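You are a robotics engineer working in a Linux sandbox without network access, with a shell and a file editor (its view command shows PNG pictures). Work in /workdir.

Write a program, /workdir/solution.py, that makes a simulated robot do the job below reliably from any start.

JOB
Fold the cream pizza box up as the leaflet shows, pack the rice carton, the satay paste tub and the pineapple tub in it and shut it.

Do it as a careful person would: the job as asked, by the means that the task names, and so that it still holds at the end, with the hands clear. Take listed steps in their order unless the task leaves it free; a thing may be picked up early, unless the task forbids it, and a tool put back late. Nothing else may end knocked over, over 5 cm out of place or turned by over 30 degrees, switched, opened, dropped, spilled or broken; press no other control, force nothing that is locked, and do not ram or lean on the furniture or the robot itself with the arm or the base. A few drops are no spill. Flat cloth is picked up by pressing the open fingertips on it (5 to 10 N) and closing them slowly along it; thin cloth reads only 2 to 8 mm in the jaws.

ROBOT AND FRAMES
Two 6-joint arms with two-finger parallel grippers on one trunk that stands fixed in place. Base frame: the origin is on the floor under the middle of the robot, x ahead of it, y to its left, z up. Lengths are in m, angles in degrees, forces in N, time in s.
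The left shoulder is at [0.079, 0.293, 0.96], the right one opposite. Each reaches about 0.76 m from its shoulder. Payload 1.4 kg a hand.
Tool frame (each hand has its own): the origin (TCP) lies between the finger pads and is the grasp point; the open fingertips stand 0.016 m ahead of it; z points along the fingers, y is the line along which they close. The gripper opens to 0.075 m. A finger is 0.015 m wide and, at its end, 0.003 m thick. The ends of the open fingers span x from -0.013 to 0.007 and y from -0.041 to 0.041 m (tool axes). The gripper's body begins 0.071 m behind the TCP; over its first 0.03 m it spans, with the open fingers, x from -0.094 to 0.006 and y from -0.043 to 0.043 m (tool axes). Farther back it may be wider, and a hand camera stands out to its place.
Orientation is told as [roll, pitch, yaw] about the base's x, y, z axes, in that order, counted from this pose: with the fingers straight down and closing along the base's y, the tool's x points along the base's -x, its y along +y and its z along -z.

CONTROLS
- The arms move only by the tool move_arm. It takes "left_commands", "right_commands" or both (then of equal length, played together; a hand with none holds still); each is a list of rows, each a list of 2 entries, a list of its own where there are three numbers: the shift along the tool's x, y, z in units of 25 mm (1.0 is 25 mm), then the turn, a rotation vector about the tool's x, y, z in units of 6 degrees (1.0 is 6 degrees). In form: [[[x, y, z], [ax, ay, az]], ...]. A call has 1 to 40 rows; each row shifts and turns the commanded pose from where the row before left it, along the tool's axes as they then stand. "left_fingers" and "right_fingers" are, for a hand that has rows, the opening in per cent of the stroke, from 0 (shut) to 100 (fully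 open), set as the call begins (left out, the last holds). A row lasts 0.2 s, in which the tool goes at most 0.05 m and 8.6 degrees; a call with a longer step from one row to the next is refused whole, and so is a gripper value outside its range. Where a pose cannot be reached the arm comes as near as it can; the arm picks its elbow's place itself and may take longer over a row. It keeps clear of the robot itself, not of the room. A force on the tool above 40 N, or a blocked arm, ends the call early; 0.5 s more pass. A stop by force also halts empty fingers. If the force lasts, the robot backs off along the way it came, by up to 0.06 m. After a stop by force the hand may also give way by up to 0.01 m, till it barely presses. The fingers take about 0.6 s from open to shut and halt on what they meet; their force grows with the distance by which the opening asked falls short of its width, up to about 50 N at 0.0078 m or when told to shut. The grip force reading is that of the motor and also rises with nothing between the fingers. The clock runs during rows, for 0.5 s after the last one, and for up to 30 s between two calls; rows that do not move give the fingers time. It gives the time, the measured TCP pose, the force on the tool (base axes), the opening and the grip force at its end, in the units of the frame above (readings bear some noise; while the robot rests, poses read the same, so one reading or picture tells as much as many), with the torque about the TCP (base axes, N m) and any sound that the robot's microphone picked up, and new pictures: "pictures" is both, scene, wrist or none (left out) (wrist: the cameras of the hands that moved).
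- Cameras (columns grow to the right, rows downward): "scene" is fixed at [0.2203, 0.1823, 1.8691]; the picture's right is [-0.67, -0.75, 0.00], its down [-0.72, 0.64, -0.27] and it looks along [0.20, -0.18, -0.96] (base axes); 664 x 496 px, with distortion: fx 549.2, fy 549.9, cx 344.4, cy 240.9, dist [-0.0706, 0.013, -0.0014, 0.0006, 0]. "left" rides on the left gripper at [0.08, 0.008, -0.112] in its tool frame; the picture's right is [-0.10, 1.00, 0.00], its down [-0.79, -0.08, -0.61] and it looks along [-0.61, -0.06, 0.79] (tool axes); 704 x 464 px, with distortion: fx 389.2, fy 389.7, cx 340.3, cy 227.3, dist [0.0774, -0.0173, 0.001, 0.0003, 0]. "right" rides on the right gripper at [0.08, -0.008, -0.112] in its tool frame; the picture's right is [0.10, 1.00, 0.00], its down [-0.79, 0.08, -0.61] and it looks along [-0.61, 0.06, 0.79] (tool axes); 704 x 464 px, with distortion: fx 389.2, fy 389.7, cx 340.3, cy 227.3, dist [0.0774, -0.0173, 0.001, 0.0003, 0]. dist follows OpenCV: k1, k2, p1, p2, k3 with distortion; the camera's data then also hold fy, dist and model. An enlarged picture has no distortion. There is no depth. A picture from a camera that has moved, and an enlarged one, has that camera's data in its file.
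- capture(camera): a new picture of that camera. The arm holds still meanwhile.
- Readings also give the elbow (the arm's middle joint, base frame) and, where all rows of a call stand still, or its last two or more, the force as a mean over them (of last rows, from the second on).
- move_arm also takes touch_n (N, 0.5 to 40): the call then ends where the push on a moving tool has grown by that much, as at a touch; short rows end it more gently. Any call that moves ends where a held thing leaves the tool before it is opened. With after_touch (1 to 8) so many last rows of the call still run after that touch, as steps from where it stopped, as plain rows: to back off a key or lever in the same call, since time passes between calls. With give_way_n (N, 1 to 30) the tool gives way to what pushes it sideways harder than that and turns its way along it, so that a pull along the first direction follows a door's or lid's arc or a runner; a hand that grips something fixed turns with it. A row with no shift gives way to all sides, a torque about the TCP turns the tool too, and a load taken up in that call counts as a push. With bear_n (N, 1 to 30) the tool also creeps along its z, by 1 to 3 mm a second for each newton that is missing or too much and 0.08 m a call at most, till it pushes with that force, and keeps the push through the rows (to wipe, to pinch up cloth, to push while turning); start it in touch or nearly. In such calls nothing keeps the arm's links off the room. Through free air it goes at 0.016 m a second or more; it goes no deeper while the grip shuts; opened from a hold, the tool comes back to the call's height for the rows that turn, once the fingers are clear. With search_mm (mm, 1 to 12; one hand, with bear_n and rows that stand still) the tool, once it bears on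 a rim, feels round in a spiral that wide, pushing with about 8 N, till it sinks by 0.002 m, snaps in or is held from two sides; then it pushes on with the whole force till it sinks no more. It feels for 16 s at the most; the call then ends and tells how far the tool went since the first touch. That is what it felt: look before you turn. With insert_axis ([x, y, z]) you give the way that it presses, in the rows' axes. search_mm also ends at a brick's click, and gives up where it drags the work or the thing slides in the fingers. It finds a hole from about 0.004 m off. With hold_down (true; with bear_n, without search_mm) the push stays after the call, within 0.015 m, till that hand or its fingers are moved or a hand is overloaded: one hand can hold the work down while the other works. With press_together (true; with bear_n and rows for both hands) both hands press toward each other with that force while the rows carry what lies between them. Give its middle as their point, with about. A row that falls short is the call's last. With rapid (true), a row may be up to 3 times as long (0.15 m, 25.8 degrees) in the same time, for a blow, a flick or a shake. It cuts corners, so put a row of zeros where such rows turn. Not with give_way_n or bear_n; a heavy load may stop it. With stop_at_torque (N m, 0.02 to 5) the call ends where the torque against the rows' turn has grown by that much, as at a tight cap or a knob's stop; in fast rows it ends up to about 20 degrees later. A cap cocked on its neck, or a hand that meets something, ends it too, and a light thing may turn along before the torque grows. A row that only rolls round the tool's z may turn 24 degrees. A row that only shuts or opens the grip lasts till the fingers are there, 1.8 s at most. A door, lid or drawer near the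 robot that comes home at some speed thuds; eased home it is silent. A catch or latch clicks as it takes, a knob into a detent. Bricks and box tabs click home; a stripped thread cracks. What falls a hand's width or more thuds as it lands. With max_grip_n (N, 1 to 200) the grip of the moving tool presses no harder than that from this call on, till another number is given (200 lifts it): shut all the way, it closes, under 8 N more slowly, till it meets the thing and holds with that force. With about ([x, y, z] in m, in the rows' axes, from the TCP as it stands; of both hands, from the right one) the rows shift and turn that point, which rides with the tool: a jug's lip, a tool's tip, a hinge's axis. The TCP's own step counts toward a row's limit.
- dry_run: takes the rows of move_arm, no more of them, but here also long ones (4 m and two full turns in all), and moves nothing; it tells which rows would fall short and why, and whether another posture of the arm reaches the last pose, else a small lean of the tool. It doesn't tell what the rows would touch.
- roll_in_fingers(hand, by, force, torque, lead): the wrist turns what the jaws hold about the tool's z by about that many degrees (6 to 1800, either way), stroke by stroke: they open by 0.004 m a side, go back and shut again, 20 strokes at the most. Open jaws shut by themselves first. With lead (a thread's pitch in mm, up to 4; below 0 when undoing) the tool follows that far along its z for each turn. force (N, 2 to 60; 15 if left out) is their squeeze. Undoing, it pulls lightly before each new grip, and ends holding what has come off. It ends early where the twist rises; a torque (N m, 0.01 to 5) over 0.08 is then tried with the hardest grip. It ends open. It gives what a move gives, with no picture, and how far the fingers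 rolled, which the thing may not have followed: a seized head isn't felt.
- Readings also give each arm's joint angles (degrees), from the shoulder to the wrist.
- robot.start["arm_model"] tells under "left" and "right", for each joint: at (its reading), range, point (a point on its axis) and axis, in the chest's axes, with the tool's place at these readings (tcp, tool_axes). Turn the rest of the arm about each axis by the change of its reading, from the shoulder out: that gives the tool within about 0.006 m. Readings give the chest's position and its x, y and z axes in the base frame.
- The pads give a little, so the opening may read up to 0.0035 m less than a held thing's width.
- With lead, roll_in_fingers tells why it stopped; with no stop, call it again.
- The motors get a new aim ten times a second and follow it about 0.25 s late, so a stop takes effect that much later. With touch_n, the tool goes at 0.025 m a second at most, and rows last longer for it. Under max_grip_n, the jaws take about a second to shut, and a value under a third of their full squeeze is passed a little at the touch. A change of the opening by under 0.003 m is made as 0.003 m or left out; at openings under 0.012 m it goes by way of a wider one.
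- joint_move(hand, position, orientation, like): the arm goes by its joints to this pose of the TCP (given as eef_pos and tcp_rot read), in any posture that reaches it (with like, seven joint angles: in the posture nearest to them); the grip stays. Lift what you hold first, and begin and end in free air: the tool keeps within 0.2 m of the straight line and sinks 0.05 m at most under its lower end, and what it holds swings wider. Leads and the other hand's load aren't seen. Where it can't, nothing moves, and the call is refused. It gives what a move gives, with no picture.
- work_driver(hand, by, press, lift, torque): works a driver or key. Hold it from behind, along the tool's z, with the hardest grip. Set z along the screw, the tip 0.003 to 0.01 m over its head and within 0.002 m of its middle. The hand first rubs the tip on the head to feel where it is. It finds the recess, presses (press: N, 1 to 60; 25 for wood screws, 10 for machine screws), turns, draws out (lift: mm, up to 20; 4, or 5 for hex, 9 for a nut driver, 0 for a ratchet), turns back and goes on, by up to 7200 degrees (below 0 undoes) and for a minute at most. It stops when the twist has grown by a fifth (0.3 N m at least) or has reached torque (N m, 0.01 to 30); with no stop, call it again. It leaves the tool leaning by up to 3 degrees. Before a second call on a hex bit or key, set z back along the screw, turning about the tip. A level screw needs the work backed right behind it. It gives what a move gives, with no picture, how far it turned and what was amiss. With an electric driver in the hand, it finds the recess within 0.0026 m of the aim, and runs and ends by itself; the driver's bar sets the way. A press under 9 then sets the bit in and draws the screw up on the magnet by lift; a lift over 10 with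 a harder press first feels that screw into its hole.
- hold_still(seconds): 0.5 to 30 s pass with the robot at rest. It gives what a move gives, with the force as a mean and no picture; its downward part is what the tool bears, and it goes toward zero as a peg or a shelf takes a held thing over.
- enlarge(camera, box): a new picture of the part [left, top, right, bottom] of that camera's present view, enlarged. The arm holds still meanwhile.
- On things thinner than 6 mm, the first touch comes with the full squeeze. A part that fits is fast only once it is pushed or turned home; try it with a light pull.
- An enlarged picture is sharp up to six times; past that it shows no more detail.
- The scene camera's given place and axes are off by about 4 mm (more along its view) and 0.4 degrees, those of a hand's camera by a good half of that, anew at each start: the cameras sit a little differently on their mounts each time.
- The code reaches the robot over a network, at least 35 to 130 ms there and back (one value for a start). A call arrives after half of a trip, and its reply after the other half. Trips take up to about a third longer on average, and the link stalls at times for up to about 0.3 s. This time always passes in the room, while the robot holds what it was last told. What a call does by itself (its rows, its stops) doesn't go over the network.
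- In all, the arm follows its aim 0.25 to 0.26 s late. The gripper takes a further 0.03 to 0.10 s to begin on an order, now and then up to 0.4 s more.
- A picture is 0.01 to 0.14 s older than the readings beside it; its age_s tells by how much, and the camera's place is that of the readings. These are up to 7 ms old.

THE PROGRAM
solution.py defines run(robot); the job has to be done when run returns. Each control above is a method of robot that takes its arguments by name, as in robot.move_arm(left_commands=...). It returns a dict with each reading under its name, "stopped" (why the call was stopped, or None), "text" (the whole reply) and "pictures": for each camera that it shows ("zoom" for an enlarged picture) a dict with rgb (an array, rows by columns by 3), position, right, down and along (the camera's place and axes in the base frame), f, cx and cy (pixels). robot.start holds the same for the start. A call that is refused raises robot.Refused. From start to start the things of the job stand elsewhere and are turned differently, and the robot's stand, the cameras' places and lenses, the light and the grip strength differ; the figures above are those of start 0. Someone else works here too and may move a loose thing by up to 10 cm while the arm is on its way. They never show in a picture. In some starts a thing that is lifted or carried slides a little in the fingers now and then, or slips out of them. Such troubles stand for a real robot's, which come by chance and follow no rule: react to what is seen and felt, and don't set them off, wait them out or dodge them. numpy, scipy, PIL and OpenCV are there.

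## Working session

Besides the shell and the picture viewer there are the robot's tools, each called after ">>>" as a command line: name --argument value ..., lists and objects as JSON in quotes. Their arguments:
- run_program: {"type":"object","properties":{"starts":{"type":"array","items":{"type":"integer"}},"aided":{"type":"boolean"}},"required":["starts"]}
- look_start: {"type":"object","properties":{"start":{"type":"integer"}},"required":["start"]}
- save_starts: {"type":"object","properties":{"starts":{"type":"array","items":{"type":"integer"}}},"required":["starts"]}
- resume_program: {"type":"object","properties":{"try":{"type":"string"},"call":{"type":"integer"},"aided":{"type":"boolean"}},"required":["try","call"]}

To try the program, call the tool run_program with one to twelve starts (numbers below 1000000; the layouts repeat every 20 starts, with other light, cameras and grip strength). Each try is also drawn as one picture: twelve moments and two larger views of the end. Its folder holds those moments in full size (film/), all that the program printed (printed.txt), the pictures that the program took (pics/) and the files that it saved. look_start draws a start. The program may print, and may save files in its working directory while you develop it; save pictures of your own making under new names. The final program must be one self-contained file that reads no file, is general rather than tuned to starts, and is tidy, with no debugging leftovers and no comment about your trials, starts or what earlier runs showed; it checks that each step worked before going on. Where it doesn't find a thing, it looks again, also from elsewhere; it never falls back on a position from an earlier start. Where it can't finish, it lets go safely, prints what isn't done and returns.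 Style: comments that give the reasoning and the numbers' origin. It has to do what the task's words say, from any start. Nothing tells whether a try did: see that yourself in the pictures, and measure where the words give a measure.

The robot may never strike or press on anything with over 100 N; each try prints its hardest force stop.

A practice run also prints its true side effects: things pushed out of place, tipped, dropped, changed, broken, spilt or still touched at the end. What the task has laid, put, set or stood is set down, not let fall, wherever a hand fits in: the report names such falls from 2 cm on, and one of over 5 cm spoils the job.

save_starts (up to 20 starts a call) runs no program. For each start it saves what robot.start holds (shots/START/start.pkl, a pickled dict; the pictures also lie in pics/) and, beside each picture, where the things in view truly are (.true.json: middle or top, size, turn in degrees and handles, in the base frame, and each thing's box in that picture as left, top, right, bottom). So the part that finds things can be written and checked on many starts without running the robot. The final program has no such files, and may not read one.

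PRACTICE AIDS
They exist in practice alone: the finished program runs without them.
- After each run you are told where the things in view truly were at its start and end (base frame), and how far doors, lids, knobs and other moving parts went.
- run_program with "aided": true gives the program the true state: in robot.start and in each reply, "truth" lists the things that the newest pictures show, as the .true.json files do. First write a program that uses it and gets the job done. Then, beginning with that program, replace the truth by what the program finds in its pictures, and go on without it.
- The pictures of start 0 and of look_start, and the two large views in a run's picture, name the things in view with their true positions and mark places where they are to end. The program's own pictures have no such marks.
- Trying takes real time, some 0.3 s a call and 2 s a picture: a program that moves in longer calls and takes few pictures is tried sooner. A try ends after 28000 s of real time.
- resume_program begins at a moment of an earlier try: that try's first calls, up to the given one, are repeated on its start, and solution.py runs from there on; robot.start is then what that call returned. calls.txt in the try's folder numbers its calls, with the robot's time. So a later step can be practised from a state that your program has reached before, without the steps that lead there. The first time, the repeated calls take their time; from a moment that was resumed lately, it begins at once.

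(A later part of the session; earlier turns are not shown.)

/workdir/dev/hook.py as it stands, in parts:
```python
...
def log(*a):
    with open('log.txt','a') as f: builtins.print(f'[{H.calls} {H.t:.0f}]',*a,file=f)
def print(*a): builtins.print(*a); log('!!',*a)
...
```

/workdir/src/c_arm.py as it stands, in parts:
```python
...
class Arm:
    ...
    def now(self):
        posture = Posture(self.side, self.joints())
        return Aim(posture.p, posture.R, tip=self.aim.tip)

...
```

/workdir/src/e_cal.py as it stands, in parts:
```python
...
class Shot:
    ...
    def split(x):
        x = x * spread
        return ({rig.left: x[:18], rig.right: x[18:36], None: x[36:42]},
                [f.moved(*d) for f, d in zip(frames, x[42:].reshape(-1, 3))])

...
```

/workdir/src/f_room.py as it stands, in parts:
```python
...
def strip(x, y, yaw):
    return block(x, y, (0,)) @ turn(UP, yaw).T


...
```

>>> run_program --starts '[5,0]' --aided true

```text
start 5: the program ran to its end; ended at 27 s after 16 calls; force stops 0; side effects: none; picture: runs/065_start5/film.png
truly, at the start (base frame, m): cream pizza box middle [0.455, 0.017, 0.742], turned 31.0 degrees; rice carton middle [0.569, -0.232, 0.764], turned -66.0 degrees; cream pizza box inside top [0.454, 0.018, 0.743], turned 31.0 degrees; satay paste tub middle [0.411, -0.302, 0.765], turned -66.0 degrees; pineapple tub middle [0.488, -0.268, 0.765], turned -66.0 degrees; cream pizza box left back ear middle [0.31, 0.057, 0.742], turned to -0.0 degrees (shut 90.0, open 0.0); cream pizza box left lid wing middle [0.264, 0.154, 0.741], turned to 0.0 degrees (shut 90.0, open 0.0); cream pizza box left side middle [0.366, -0.036, 0.742], turned to -0.0 degrees (shut 90.0, open 0.0); cream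 pizza box back wall middle [0.399, 0.111, 0.742], turned to -0.0 degrees (shut 90.0, open 0.0); cream pizza box lid middle [0.346, 0.2, 0.741], turned to 0.0 degrees (shut 90.0, open 0.0); cream pizza box left front ear middle [0.423, -0.132, 0.742], turned to -0.0 degrees (shut 90.0, open 0.0); rice kit board middle [0.488, -0.268, 0.744], turned -66.0 degrees; cream pizza box lid flap middle [0.295, 0.286, 0.741], turned to -0.0 degrees (shut 90.0, open 0.0); cream pizza box right back ear middle [0.489, 0.164, 0.742], turned to -0.0 degrees (shut 90.0, open 0.0); cream pizza box right lid wing middle [0.426, 0.251, 0.741], turned to 0.0 degrees (shut 90.0, open 0.0); cream pizza box front wall middle [0.511, -0.077, 0.742], turned to -0.0 degrees (shut 90.0, open 0.0)
truly, at the end (base frame, m): cream pizza box middle [0.455, 0.017, 0.742], turned 31.0 degrees; rice carton middle [0.569, -0.232, 0.764], turned -66.0 degrees; cream pizza box inside top [0.454, 0.018, 0.743], turned 31.0 degrees; satay paste tub middle [0.411, -0.302, 0.765], turned -66.0 degrees; pineapple tub middle [0.488, -0.268, 0.765], turned -66.0 degrees; cream pizza box left lid wing middle [0.264, 0.154, 0.741], turned to 0.0 degrees (shut 90.0, open 0.0); cream pizza box left back ear middle [0.31, 0.057, 0.742], turned to -0.0 degrees (shut 90.0, open 0.0); cream pizza box left side middle [0.366, -0.036, 0.742], turned to -0.0 degrees (shut 90.0, open 0.0); cream pizza box lid middle [0.346, 0.2, 0.741], turned to 0.0 degrees (shut 90.0, open 0.0); cream pizza box back wall middle [0.399, 0.111, 0.742], turned to -0.0 degrees (shut 90.0, open 0.0); cream pizza box lid flap middle [0.295, 0.286, 0.741], turned to -0.0 degrees (shut 90.0, open 0.0); rice kit board middle [0.488, -0.268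, 0.744], turned -66.0 degrees; cream pizza box right lid wing middle [0.426, 0.251, 0.741], turned to 0.0 degrees (shut 90.0, open 0.0); cream pizza box left front ear middle [0.423, -0.132, 0.742], turned to -0.0 degrees (shut 90.0, open 0.0); cream pizza box right back ear middle [0.489, 0.164, 0.742], turned to -0.0 degrees (shut 90.0, open 0.0); cream pizza box front wall middle [0.511, -0.077, 0.742], turned to -0.0 degrees (shut 90.0, open 0.0)
truly, parts that move: cream pizza box left back ear turns from 90 (shut) to 0 (open) degrees: -0 at the start, -0 to -0 on the way, -0 at the end; cream pizza box left lid wing turns from 90 (shut) to 0 (open) degrees: 0 at the start, 0 to 0 on the way, 0 at the end; cream pizza box left side turns from 90 (shut) to 0 (open) degrees: -0 at the start, -0 to -0 on the way, -0 at the end; cream pizza box back wall turns from 90 (shut) to 0 (open) degrees: -0 at the start, -0 to -0 on the way, -0 at the end; cream pizza box lid turns from 90 (shut) to 0 (open) degrees: 0 at the start, 0 to 0 on the way, 0 at the end; cream pizza box left front ear turns from 90 (shut) to 0 (open) degrees: -0 at the start, -0 to -0 on the way, -0 at the end; cream pizza box lid flap turns from 90 (shut) to 0 (open) degrees: -0 at the start, -0 to -0 on the way, -0 at the end; cream pizza box right back ear turns from 90 (shut) to 0 (open) degrees: -0 at the start, -0 to -0 on the way, -0 at the end

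start 0: the program ran to its end; ended at 765 s after 492 calls; force stops 0; side effects: none; picture: runs/065_start0/film.png
truly, at the start (base frame, m): cream pizza box middle [0.525, 0.201, 0.742], turned 5.0 degrees; rice carton middle [0.539, -0.101, 0.764], turned -34.0 degrees; cream pizza box inside top [0.525, 0.203, 0.743], turned 5.0 degrees; satay paste tub middle [0.441, -0.244, 0.765], turned -34.0 degrees; pineapple tub middle [0.489, -0.174, 0.765], turned -34.0 degrees; cream pizza box left side middle [0.422, 0.191, 0.742], turned to -0.0 degrees (shut 90.0, open 0.0); cream pizza box left front ear middle [0.432, 0.08, 0.742], turned to 0.0 degrees (shut 90.0, open 0.0); cream pizza box left back ear middle [0.412, 0.3, 0.742], turned to -0.0 degrees (shut 90.0, open 0.0); cream pizza box front wall middle [0.535, 0.092, 0.742], turned to -0.0 degrees (shut 90.0, open 0.0); cream pizza box back wall middle [0.515, 0.31, 0.742], turned to -0.0 degrees (shut 90.0, open 0.0); cream pizza box wall top middle [0.538, 0.066, 0.742], turned to 0.0 degrees (shut 90.0, open 0.0); cream pizza box left lid wing middle [0.411, 0.408, 0.741], turned to 0.0 degrees (shut 90.0, open 0.0); cream pizza box inner wall middle [0.54, 0.041, 0.742], turned to 0.0 degrees (shut 90.0, open 0.0); cream pizza box lid middle [0.506, 0.413, 0.741], turned to 0.0 degrees (shut 90.0, open 0.0); cream pizza box right side middle [0.629, 0.211, 0.742], turned to -0.0 degrees (shut 90.0, open 0.0); cream pizza box right front ear middle [0.639, 0.099, 0.742], turned to 0.0 degrees (shut 90.0, open 0.0)
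truly, at the end (base frame, m): cream pizza box middle [0.417, 0.156, 0.741], turned -7.0 degrees; rice carton middle [0.539, -0.101, 0.764], turned -34.0 degrees; cream pizza box inside top [0.417, 0.158, 0.743], turned -7.0 degrees; satay paste tub middle [0.441, -0.244, 0.765], turned -34.0 degrees; pineapple tub middle [0.489, -0.174, 0.765], turned -34.0 degrees; cream pizza box left back ear middle [0.368, 0.247, 0.767], turned to 89.0 degrees (shut 90.0, open 0.0); cream pizza box left side middle [0.333, 0.167, 0.764], turned to 81.9 degrees (shut 90.0, open 0.0); cream pizza box back wall middle [0.431, 0.265, 0.742], turned to 1.2 degrees (shut 90.0, open 0.0); cream pizza box right back ear middle [0.489, 0.23, 0.77], turned to 92.0 degrees (shut 90.0, open 0.0); cream pizza box left front ear middle [0.35, 0.08, 0.768], turned to 87.7 degrees (shut 90.0, open 0.0); cream pizza box left lid wing middle [0.35, 0.383, 0.742], turned to 1.0 degrees (shut 90.0, open 0.0); cream pizza box inner wall middle [0.397, -0.003, 0.742], turned to -0.0 degrees (shut 90.0, open 0.0); cream pizza box right side middle [0.504, 0.145, 0.763], turned to 75.1 degrees (shut 90.0, open 0.0); cream pizza box lid middle [0.444, 0.368, 0.742], turned to -1.4 degrees (shut 90.0, open 0.0); cream pizza box wall top middle [0.4, 0.022, 0.742], turned to -0.0 degrees (shut 90.0, open 0.0); cream pizza box right front ear middle [0.466, 0.065, 0.771], turned to 87.1 degrees (shut 90.0, open 0.0)
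truly, parts that move: cream pizza box left side turns from 90 (shut) to 0 (open) degrees: -0 at the start, -0.1 to 145.1 on the way, 81.9 at the end; cream pizza box left front ear turns from 90 (shut) to 0 (open) degrees: 0 at the start, -24.9 to 150.2 on the way, 87.7 at the end; cream pizza box left back ear turns from 90 (shut) to 0 (open) degrees: -0 at the start, -24.9 to 152.3 on the way, 89 at the end; cream pizza box front wall turns from 90 (shut) to 0 (open) degrees: -0 at the start, -0 to 2.5 on the way, 0 at the end; cream pizza box back wall turns from 90 (shut) to 0 (open) degrees: -0 at the start, -0.1 to 16.9 on the way, 1.2 at the end; cream pizza box wall top turns from 90 (shut) to 0 (open) degrees: 0 at the start, 0 to 0.2 on the way, -0 at the end; cream pizza box left lid wing turns from 90 (shut) to 0 (open) degrees: 0 at the start, 0 to 1.5 on the way, 1 at the end; cream pizza box inner wall turns from 90 (shut) to 0 (open) degrees: 0 at the start, -0.1 to 0 on the way, -0 at the end
```

```bash
cd /workdir; cat > dev/lg <<'EOF'
#!/usr/bin/env python3
# lg RUN [from call] : compact log (only changed angles)
import sys,glob,re
for d in sorted(glob.glob(f'/workdir/runs/{sys.argv[1]}*')):
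    print('=====',d.split('/')[-1]); last={}; line=''; c0=int(sys.argv[2]) if len(sys.argv)>2 else 0; c=0
    for l in open(d+'/log.txt'):
        l=l.rstrip(); m=re.match(r'\[(\d+) (\d+)\]\s*(.*)',l)
        if m: c=int(m.group(1))
        if not m:
            if c>=c0 and '^^' not in l and 'File' in l or 'Error' in l or 'GiveUp' in l or 'Setback' in l or 'NoWay' in l: print('   ',l.strip()[:150])
            continue
        b=re.sub(r'\s+',' ',m.group(3)).replace('[ ','[').replace(' ]',']')
        t=re.match(r'true \[([^\]]*)\](.*?)(\| .*)?$',b)
        if t:
            p=[float(x) for x in t.group(1).split()]; now={k:int(v) for k,v in re.findall(r'(s[-+]|fe[-+]|be[-+]|w[-+]|fl|[FTIBL])(-?\d+)',t.group(2))}
            b=f'-> {p[0]*1000:.0f},{p[1]*1000:.0f},{p[2]:.0f}'+(f',{p[3]:.0f}' if p[3] else '')+' '+' '.join(f'{k}{now.get(k,0)}' for k in {**last,**now} if abs(now.get(k,0)-last.get(k,0))>=3)+' '+re.sub(r' cpu.*','',t.group(3) or '')
            last={k:(now.get(k,0) if abs(now.get(k,0)-last.get(k,0))>=3 else last.get(k,0)) for k in {**last,**now}}
            if c>=c0: print(' ',b.strip(),end='')
        elif c>=c0 and not b.startswith('STAGE'): print(f'\n[{c} {m.group(2)}]',re.sub(r' mem \d+$','',b).replace('hand out of reach, approached as far as the arm can','short').replace('; the commanded pose is now the measured one','')[:200],end='')
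    print()
EOF
dev/lg 065
```

```text
===== 065_start0

[35 61] calibrated 14 blank [0.52 0.205 5.48 -0.] true [0.525 0.201 5. 0.]
[37 74] spot rice carton True [0.521 -0.102 146. 0.] true [0.536 -0.097 -33.52 0.] [0.749, 0.779] 0
[37 74] spot satay paste tub True [0.43 -0.24 0. 0.] true [0.439 -0.241 -33.52 0.] [0.749, 0.782] 0
[37 74] spot pineapple tub True [0.475 -0.172 0. 0.] true [0.487 -0.17 -33.52 0.] [0.749, 0.782] 0
[37 74] room edge [0.292 0.289 -1. 0.] leaflet [0.731 0.057 10.5 0.] board [0.476 -0.169 147. 0.] [array([0.536, -0.097, -33.52 , 0.]), array([0.439, -0.241, -33.52 , 0.]), array([0.487, -0.17 , -33.52 , 0.])
[37 74] slide [0.41 0.155 -11. 0.]  -> 429,176,-7
[59 107] slide [0.41 0.155 -11. 0.]  -> 415,158,-10
[103 188] calibrated 24 blank [0.415 0.158 -10.129 0.] true [0.42 0.155 -10. 0.]
[103 188] tip_blank 1  -> 415,157,-10 s+17
[125 237] tip_blank -1
[142 273] ~ fold_tray/tip_blank/held_down/play None ['right short: row 10 (row 10: the arm would meet the other arm; short by 0.004 m and 0.0 degrees)']  -> 415,157,-10 s+25 s-14
[148 282] raise_side 1  -> 414,159,-8 s+81
[205 349] raise_side -1  -> 414,159,-8 s-86 fe--10 be--10
[271 425] fold_ear front ear+  -> 414,159,-8 s+75 fe+87
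[304 467] fold_ear front ear-  -> 414,159,-8 s-82 fe-88
[337 510] fold_ear back ear+  -> 414,159,-8 be+92
[370 553] fold_ear back ear-  -> 414,159,-8 be-89
[402 597] lift_front  -> 413,159,-8
[425 640] lift_front  -> 413,159,-8
[448 679] lift_front  -> 412,159,-7
[469 719] lift_front  -> 412,159,-7
[492 764] Traceback (most recent call last):    File "solution.py", line 2523, in run
    File "solution.py", line 2366, in fold_tray
    File "solution.py", line 2345, in bend_to
    File "solution.py", line 2341, in insist
    raise GiveUp(what)
    <run_path>.GiveUp: folding the front

[492 764] END real 799 cpu 54 mem 348 true [0.412 0.159 -7.129 0.] s-82 fe-88 be-89 s+75 fe+87 be+92
===== 065_start5

[15 27] ~ get_bearings/calibrate/calibrate/tour/visit/go/play None ["left short: row 31 (row 31: the arm would meet the robot's body; short by 0.01 m and 6.0 degrees)"]
[16 27] ~~~~~~~~~~~~~~~^^^^^^^    File "solution.py", line 2351, in get_bearings
    File "solution.py", line 2472, in calibrate
    File "solution.py", line 1337, in calibrate
    File "solution.py", line 1314, in tour
    File "solution.py", line 1288, in visit
    File "solution.py", line 1204, in go
    File "solution.py", line 583, in get_in_step
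    File "solution.py", line 2426, in call

[16 27] END real 22 cpu 4 mem 170 true [0.455 0.017 31. 0.]
```

```bash
cd /workdir; ls; wc -l src/*.py dev/*.py; cat /tmp/st.txt | head -120
```

```text
__pycache__
bak
dev
pics
runs
shots
solution.py
src
start0
v
   293 src/a_base.py
   147 src/b_box.py
   190 src/c_arm.py
   203 src/d_cam.py
    83 src/e_cal.py
   173 src/f_room.py
    90 src/g_route.py
   222 src/h_bench.py
   154 src/i_ways.py
   206 src/j_tray.py
   123 src/k_place.py
   249 src/l_lid.py
   170 src/m_pack.py
    97 src/n_run.py
     3 dev/L.py
    32 dev/R.py
     8 dev/V.py
    62 dev/arm.py
   101 dev/base.py
    10 dev/caps.py
    55 dev/chk.py
     1 dev/cmd.py
     7 dev/dump.py
    15 dev/e1.py
    15 dev/e10.py
    20 dev/e11.py
    17 dev/e12.py
    30 dev/e13.py
    23 dev/e14.py
    12 dev/e15.py
    23 dev/e16.py
    32 dev/e17.py
    32 dev/e18.py
     3 dev/e19.py
    28 dev/e2.py
     6 dev/e20.py
     4 dev/e21.py
     5 dev/e22.py
     5 dev/e23.py
     5 dev/e24.py
     3 dev/e25.py
     7 dev/e26.py
     4 dev/e27.py
    10 dev/e28.py
     7 dev/e29.py
    36 dev/e3.py
    15 dev/e30.py
     3 dev/e31.py
    19 dev/e4.py
    19 dev/e5.py
    21 dev/e6.py
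    18 dev/e7.py
    27 dev/e8.py
    17 dev/e9.py
    10 dev/ed.py
    93 dev/exe.py
   101 dev/fake.py
   126 dev/hook.py
    42 dev/kin.py
     9 dev/lay.py
   171 dev/lidp.py
    52 dev/model.py
    11 dev/mont.py
   157 dev/plan.py
    49 dev/pnp.py
    21 dev/rect.py
    21 dev/rect2.py
    37 dev/s1.py
    12 dev/top.py
    86 dev/vk.py
    18 dev/x_self.py
    19 dev/x_trunk.py
  4195 total
== 14 ok sim 893 cpu 34 calls 440 pics 86
  get_bearings t=46 cpu=1
   slide cpu 0.7 sim 19 -> [ 0.38   0.042 -4.     0.   ]
  lay_out t=103 cpu=2
  fold_tray t=585 cpu=19
   carry cpu 0.8 sim 16 -> [ 0.38   0.042 55.    15.   ]
   carry cpu 0.7 sim 12 -> [0.38  0.042 9.    0.   ]
  fold_lid t=777 cpu=11
  fill t=843 cpu=1
  close t=893 cpu=1
== 6 FAIL fold_lid GiveUp raising the lid sim 753 cpu 95 calls 382 pics 86
  get_bearings t=42 cpu=1
   slide cpu 0.8 sim 15 -> [ 0.33   0.243 28.     0.   ]
   slide cpu 0.9 sim 24 -> [ 0.35   0.243 -4.     0.   ]
  lay_out t=125 cpu=4
   slide cpu 0.7 sim 23 -> [0.35  0.243 3.    0.   ]
   slide cpu 0.9 sim 22 -> [  0.33    0.243 -11.      0.   ]
   slide cpu 0.9 sim 21 -> [ 0.35   0.243 -4.     0.   ]
  fold_tray t=663 cpu=31
   slide cpu 0.8 sim 19 -> [ 0.36   0.143 -4.     0.   ]
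   ! raising the lid: the front wall was out of reach @fold_lid
   ! raising the lid: the front wall was out of reach @fold_lid
   ! raising the lid: the front wall was out of reach @fold_lid
   ! raising the lid: the front wall was out of reach @fold_lid
   ! raising the lid: the front wall was out of reach @fold_lid
   ! raising the lid: the front wall was out of reach @fold_lid
   # fold_lid/raise_lid/held_plan/take_tray/bring/slide arms -0.008
   # fold_lid/raise_lid/held_plan/take_tray/bring/slide arms -0.008
   # fold_lid/raise_lid/held_plan/take_tray/bring/slide arms -0.008
== 7 FAIL fold_lid GiveUp raising the lid sim 710 cpu 127 calls 350 pics 77
  get_bearings t=51 cpu=1
   slide cpu 0.8 sim 25 -> [ 0.42   0.218 -4.     0.   ]
  lay_out t=113 cpu=2
   slide cpu 0.9 sim 24 -> [  0.38    0.218 -11.      0.   ]
  fold_tray t=613 cpu=23
   slide cpu 0.9 sim 25 -> [ 0.38   0.118 -4.     0.   ]
   ! raising the lid: the front wall was out of reach @fold_lid
   ! raising the lid: the front wall was out of reach @fold_lid
   ! raising the lid: the front wall was out of reach @fold_lid
   ! raising the lid: the front wall was out of reach @fold_lid
   ! raising the lid: the front wall was out of reach @fold_lid
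   ! raising the lid: the front wall was out of reach @fold_lid
== 8 ok sim 929 cpu 57 calls 464 pics 92
  get_bearings t=44 cpu=1
   slide cpu 0.7 sim 22 -> [ 0.4    0.225 30.     0.   ]
   slide cpu 0.9 sim 25 -> [ 0.4    0.205 -4.     0.   ]
  lay_out t=127 cpu=3
   slide cpu 0.8 sim 24 -> [  0.4     0.205 -11.      0.   ]
  fold_tray t=636 cpu=20
   carry cpu 0.8 sim 20 -> [ 0.42   0.105 65.    15.   ]
   carry cpu 0.7 sim 13 -> [ 0.39   0.143 18.     0.   ]
  fold_lid t=821 cpu=32
  fill t=881 cpu=1
  close t=929 cpu=1
== 16 FAIL fill GiveUp packing the rice carton sim 801 cpu 48 calls 415 pics 92
  get_bearings t=47 cpu=1
   slide cpu 0.7 sim 21 -> [ 0.35  0.23 -4.    0.  ]
  lay_out t=108 cpu=2
   slide cpu 0.7 sim 24 -> [  0.38    0.218 -11.      0.   ]
  fold_tray t=583 cpu=21
   carry cpu 0.7 sim 17 -> [ 0.39  0.08 55.   15.  ]
   carry cpu 0.7 sim 10 -> [ 0.42  0.08 18.    0.  ]
  fold_lid t=755 cpu=21
   ! packing the rice carton: the rice carton is out of reach @fill
   ! packing the rice carton: the rice carton is out of reach @fill
   ! packing the rice carton: the rice carton is out of reach @fill
   ! packing the rice carton: the rice carton is out of reach @fill
layout 14 [ 0.617  0.002 -2.065  0.   ] [  0.454  -0.256 -99.      0.   ]
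(25, 0) 45 ........... ........... ........... ##--00000hh ##--0000hhh #---000hhhh +----0hhhhh #0--hhhhhhh --hhhhhhhhh
(25, 0) 55 ........... ........... ........... +###--0hhhh +###--hhhhh ####-hhhhhh #0#hhhhhhhh #hhhhhhhhhh hhhhhhhhhhh
(25, 0) 65 ........... ........... ........... ++0++hhhhhh ++++hhhhhhh ++hhhhhhhhh hhhhhhhhhhh hhhhhhhhhhh hhhhhhhhhhh
(25, 0) 80 ........... ........... 000hhhhhhhh 00hhhhhhhhh hhhhhhhhhhh hhhhhhhhhhh hhhhhhhhhhh hhhhhhhhhhh hhhhhhhhhhh
(25, 0) 95 ........... 0hhhhhhhhhh hhhhhhhhhhh hhhhhhhhhhh hhhhhhhhhhh hhhhhhhhhhh hhhhhhhhhhh hhhhhhhhhhh hhhhhhhhhhh
(30, -45) 45 ........... ........... ........... ##--0000000 ##--0000000 #---0000000 +----00000h #0---0000hh ------00hhh
(30, -45) 55 ........... ........... ........... +###--00000 +###--0000h ####--000hh #0##--00hhh ##+----hhhh ###+-hhhhhh
(30, -45) 65 ........... ........... ........... ++0+++000hh ++++++--hhh ++++###hhhh 0++###hhhhh +0#+hhhhhhh +hhhhhhhhhh
(30, -45) 80 ........... ........... 0000000hhhh 00000hhhhhh 0000hhhhhhh 00hhhhhhhhh hhhhhhhhhhh hhhhhhhhhhh hhhhhhhhhhh
(30, -45) 95 ........... 0000hhhhhhh 00hhhhhhhhh 0hhhhhhhhhh hhhhhhhhhhh hhhhhhhhhhh hhhhhhhhhhh hhhhhhhhhhh hhhhhhhhhhh
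(15, 0) 45 ........... ........... ........... ##--00hhhhh ##--0hhhhhh #--hhhhhhhh +-hhhhhhhhh hhhhhhhhhhh hhhhhhhhhhh
(15, 0) 55 ........... ........... ........... +###hhhhhhh +##hhhhhhhh #hhhhhhhhhh hhhhhhhhhhh hhhhhhhhhhh hhhhhhhhhhh
(15, 0) 65 ........... ........... ........... ++hhhhhhhhh hhhhhhhhhhh hhhhhhhhhhh hhhhhhhhhhh hhhhhhhhhhh hhhhhhhhhhh
(15, 0) 80 ........... ........... hhhhhhhhhhh hhhhhhhhhhh hhhhhhhhhhh hhhhhhhhhhh hhhhhhhhhhh hhhhhhhhhhh hhhhhhhhhhh
(15, 0) 95 ........... hhhhhhhhhhh hhhhhhhhhhh hhhhhhhhhhh hhhhhhhhhhh hhhhhhhhhhh hhhhhhhhhhh hhhhhhhhhhh hhhhhhhhhhh
(38, -45) 45 ........... ........... ........... ##--0000000 ##--0000000 #---0000000 +----000000 #0---000000 ------0000h
(38, -45) 55 ........... ........... ........... +###--00000 +###--00000 ####--00000 #0##--00000 ##+----000h ###+----hhh
(38, -45) 65 ........... ........... ........... ++0+++00000 ++++++--00h ++++###-0hh 0++####-hhh +0#+###hhhh +##-+hhhhhh
(38, -45) 80 ........... ........... 000000000hh 00000000hhh 000000hhhhh 00000hhhhhh ++0hhhhhhhh hhhhhhhhhhh hhhhhhhhhhh
(38, -45) 95 ........... 000000hhhhh 0000hhhhhhh 00hhhhhhhhh hhhhhhhhhhh hhhhhhhhhhh hhhhhhhhhhh hhhhhhhhhhh hhhhhhhhhhh
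layout 6 [0.513 0.043 0.79  0.   ] [  0.344  -0.106 139.      0.   ]
(25, 0) 45 ........... ........... ........... ........... ........... ........... ........... ........... ...........
(25, 0) 55 ........... ........... ........... ......0hhh. ........... ........... ........... ........... ...........
(25, 0) 65 ........... ........... ........... ......hhhhh ........... ........... ........... ........... ...........
(25, 0) 80 ........... ........... ......hhhhh .....hhhhhh ........... ........... ........... ........... ...........
(25, 0) 95 ........... .....hhhhhh .....hhhhhh ....hhhhhhh ....hhhhhhh ........... ........... ........... ...........
(30, -45) 45 ........... ........... ........... ........... ........... ........... ........... ........... ...........
(30, -45) 55 ........... ........... ........... ......0000. ........... ........... ........... ........... ...........
(30, -45) 65 ........... ........... ........... ......000hh ........... ........... ........... ........... ...........
(30, -45) 80 ........... ........... ......0hhhh .....hhhhhh ........... ........... ........... ........... ...........
(30, -45) 95 ........... .....hhhhhh .....hhhhhh ....hhhhhhh ....hhhhhhh ........... ........... ........... ...........
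(15, 0) 45 ........... ........... ........... ........... ........... ........... ........... ........... ...........
(15, 0) 55 ........... ........... ........... ......hhhh. ........... ........... ........... ........... ...........
(15, 0) 65 ........... ........... ........... ......hhhhh ........... ........... ........... ........... ...........
(15, 0) 80 ........... ........... ......hhhhh .....hhhhhh ........... ........... ........... ........... ...........
(15, 0) 95 ........... .....hhhhhh .....hhhhhh ....hhhhhhh ....hhhhhhh ........... ........... ........... ...........
(38, -45) 45 ........... ........... ........... ........... ........... ........... ........... ........... ...........
(38, -45) 55 ........... ........... ........... ......0000. ........... ........... ........... ........... ...........
(38, -45) 65 ........... ........... ........... ......00000 ........... ........... ........... ........... ...........
(38, -45) 80 ........... ........... ......000hh .....000hhh ........... ........... ........... ........... ...........
(38, -45) 95 ........... .....0hhhhh .....hhhhhh ....hhhhhhh ....hhhhhhh ........... ........... ........... ...........
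layout 7 [  0.682   0.168 -14.923   0.   ] [   0.428   -0.134 -138.       0.   ]
(25, 0) 45 ........... ........... ........... ......000hh ......00hhh .....00hhhh ....-0hhhhh ....hhhhhhh ...hhhhhhhh
(25, 0) 55 ........... ........... ........... ......0hhhh .....-hhhhh .....hhhhhh ....hhhhhhh ...hhhhhhhh ..hhhhhhhhh
(25, 0) 65 ........... ........... ........... .....hhhhhh .....hhhhhh ....hhhhhhh ...hhhhhhhh ...hhhhhhhh ..hhhhhhhhh
(25, 0) 80 ........... ........... ........... .....hhhhhh ....hhhhhhh ...hhhhhhhh ...hhhhhhhh ..hhhhhhhhh ..hhhhhhhhh
(25, 0) 95 ........... ........... ........... ....hhhhhhh ...hhhhhhhh ...hhhhhhhh ...hhhhhhhh ...hhhhhhhh ..hhhhhhhhh
(30, -45) 45 ........... ........... ........... ......00000 ......00000 .....000000 ....-00000h ....-0000hh ...---00hhh
(30, -45) 55 ........... ........... ........... ......00000 .....-0000h .....-000hh ....--00hhh ...----hhhh ..#+-hhhhhh
(30, -45) 65 ........... ........... ........... .....+000hh .....+--hhh ....###hhhh ...###hhhhh ...+hhhhhhh ..hhhhhhhhh
(30, -45) 80 ........... ........... ........... .....hhhhhh ....hhhhhhh ...hhhhhhhh ...hhhhhhhh ..hhhhhhhhh ..hhhhhhhhh
(30, -45) 95 ........... ........... ........... ....hhhhhhh ...hhhhhhhh ...hhhhhhhh ...hhhhhhhh ...hhhhhhhh ..hhhhhhhhh
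```

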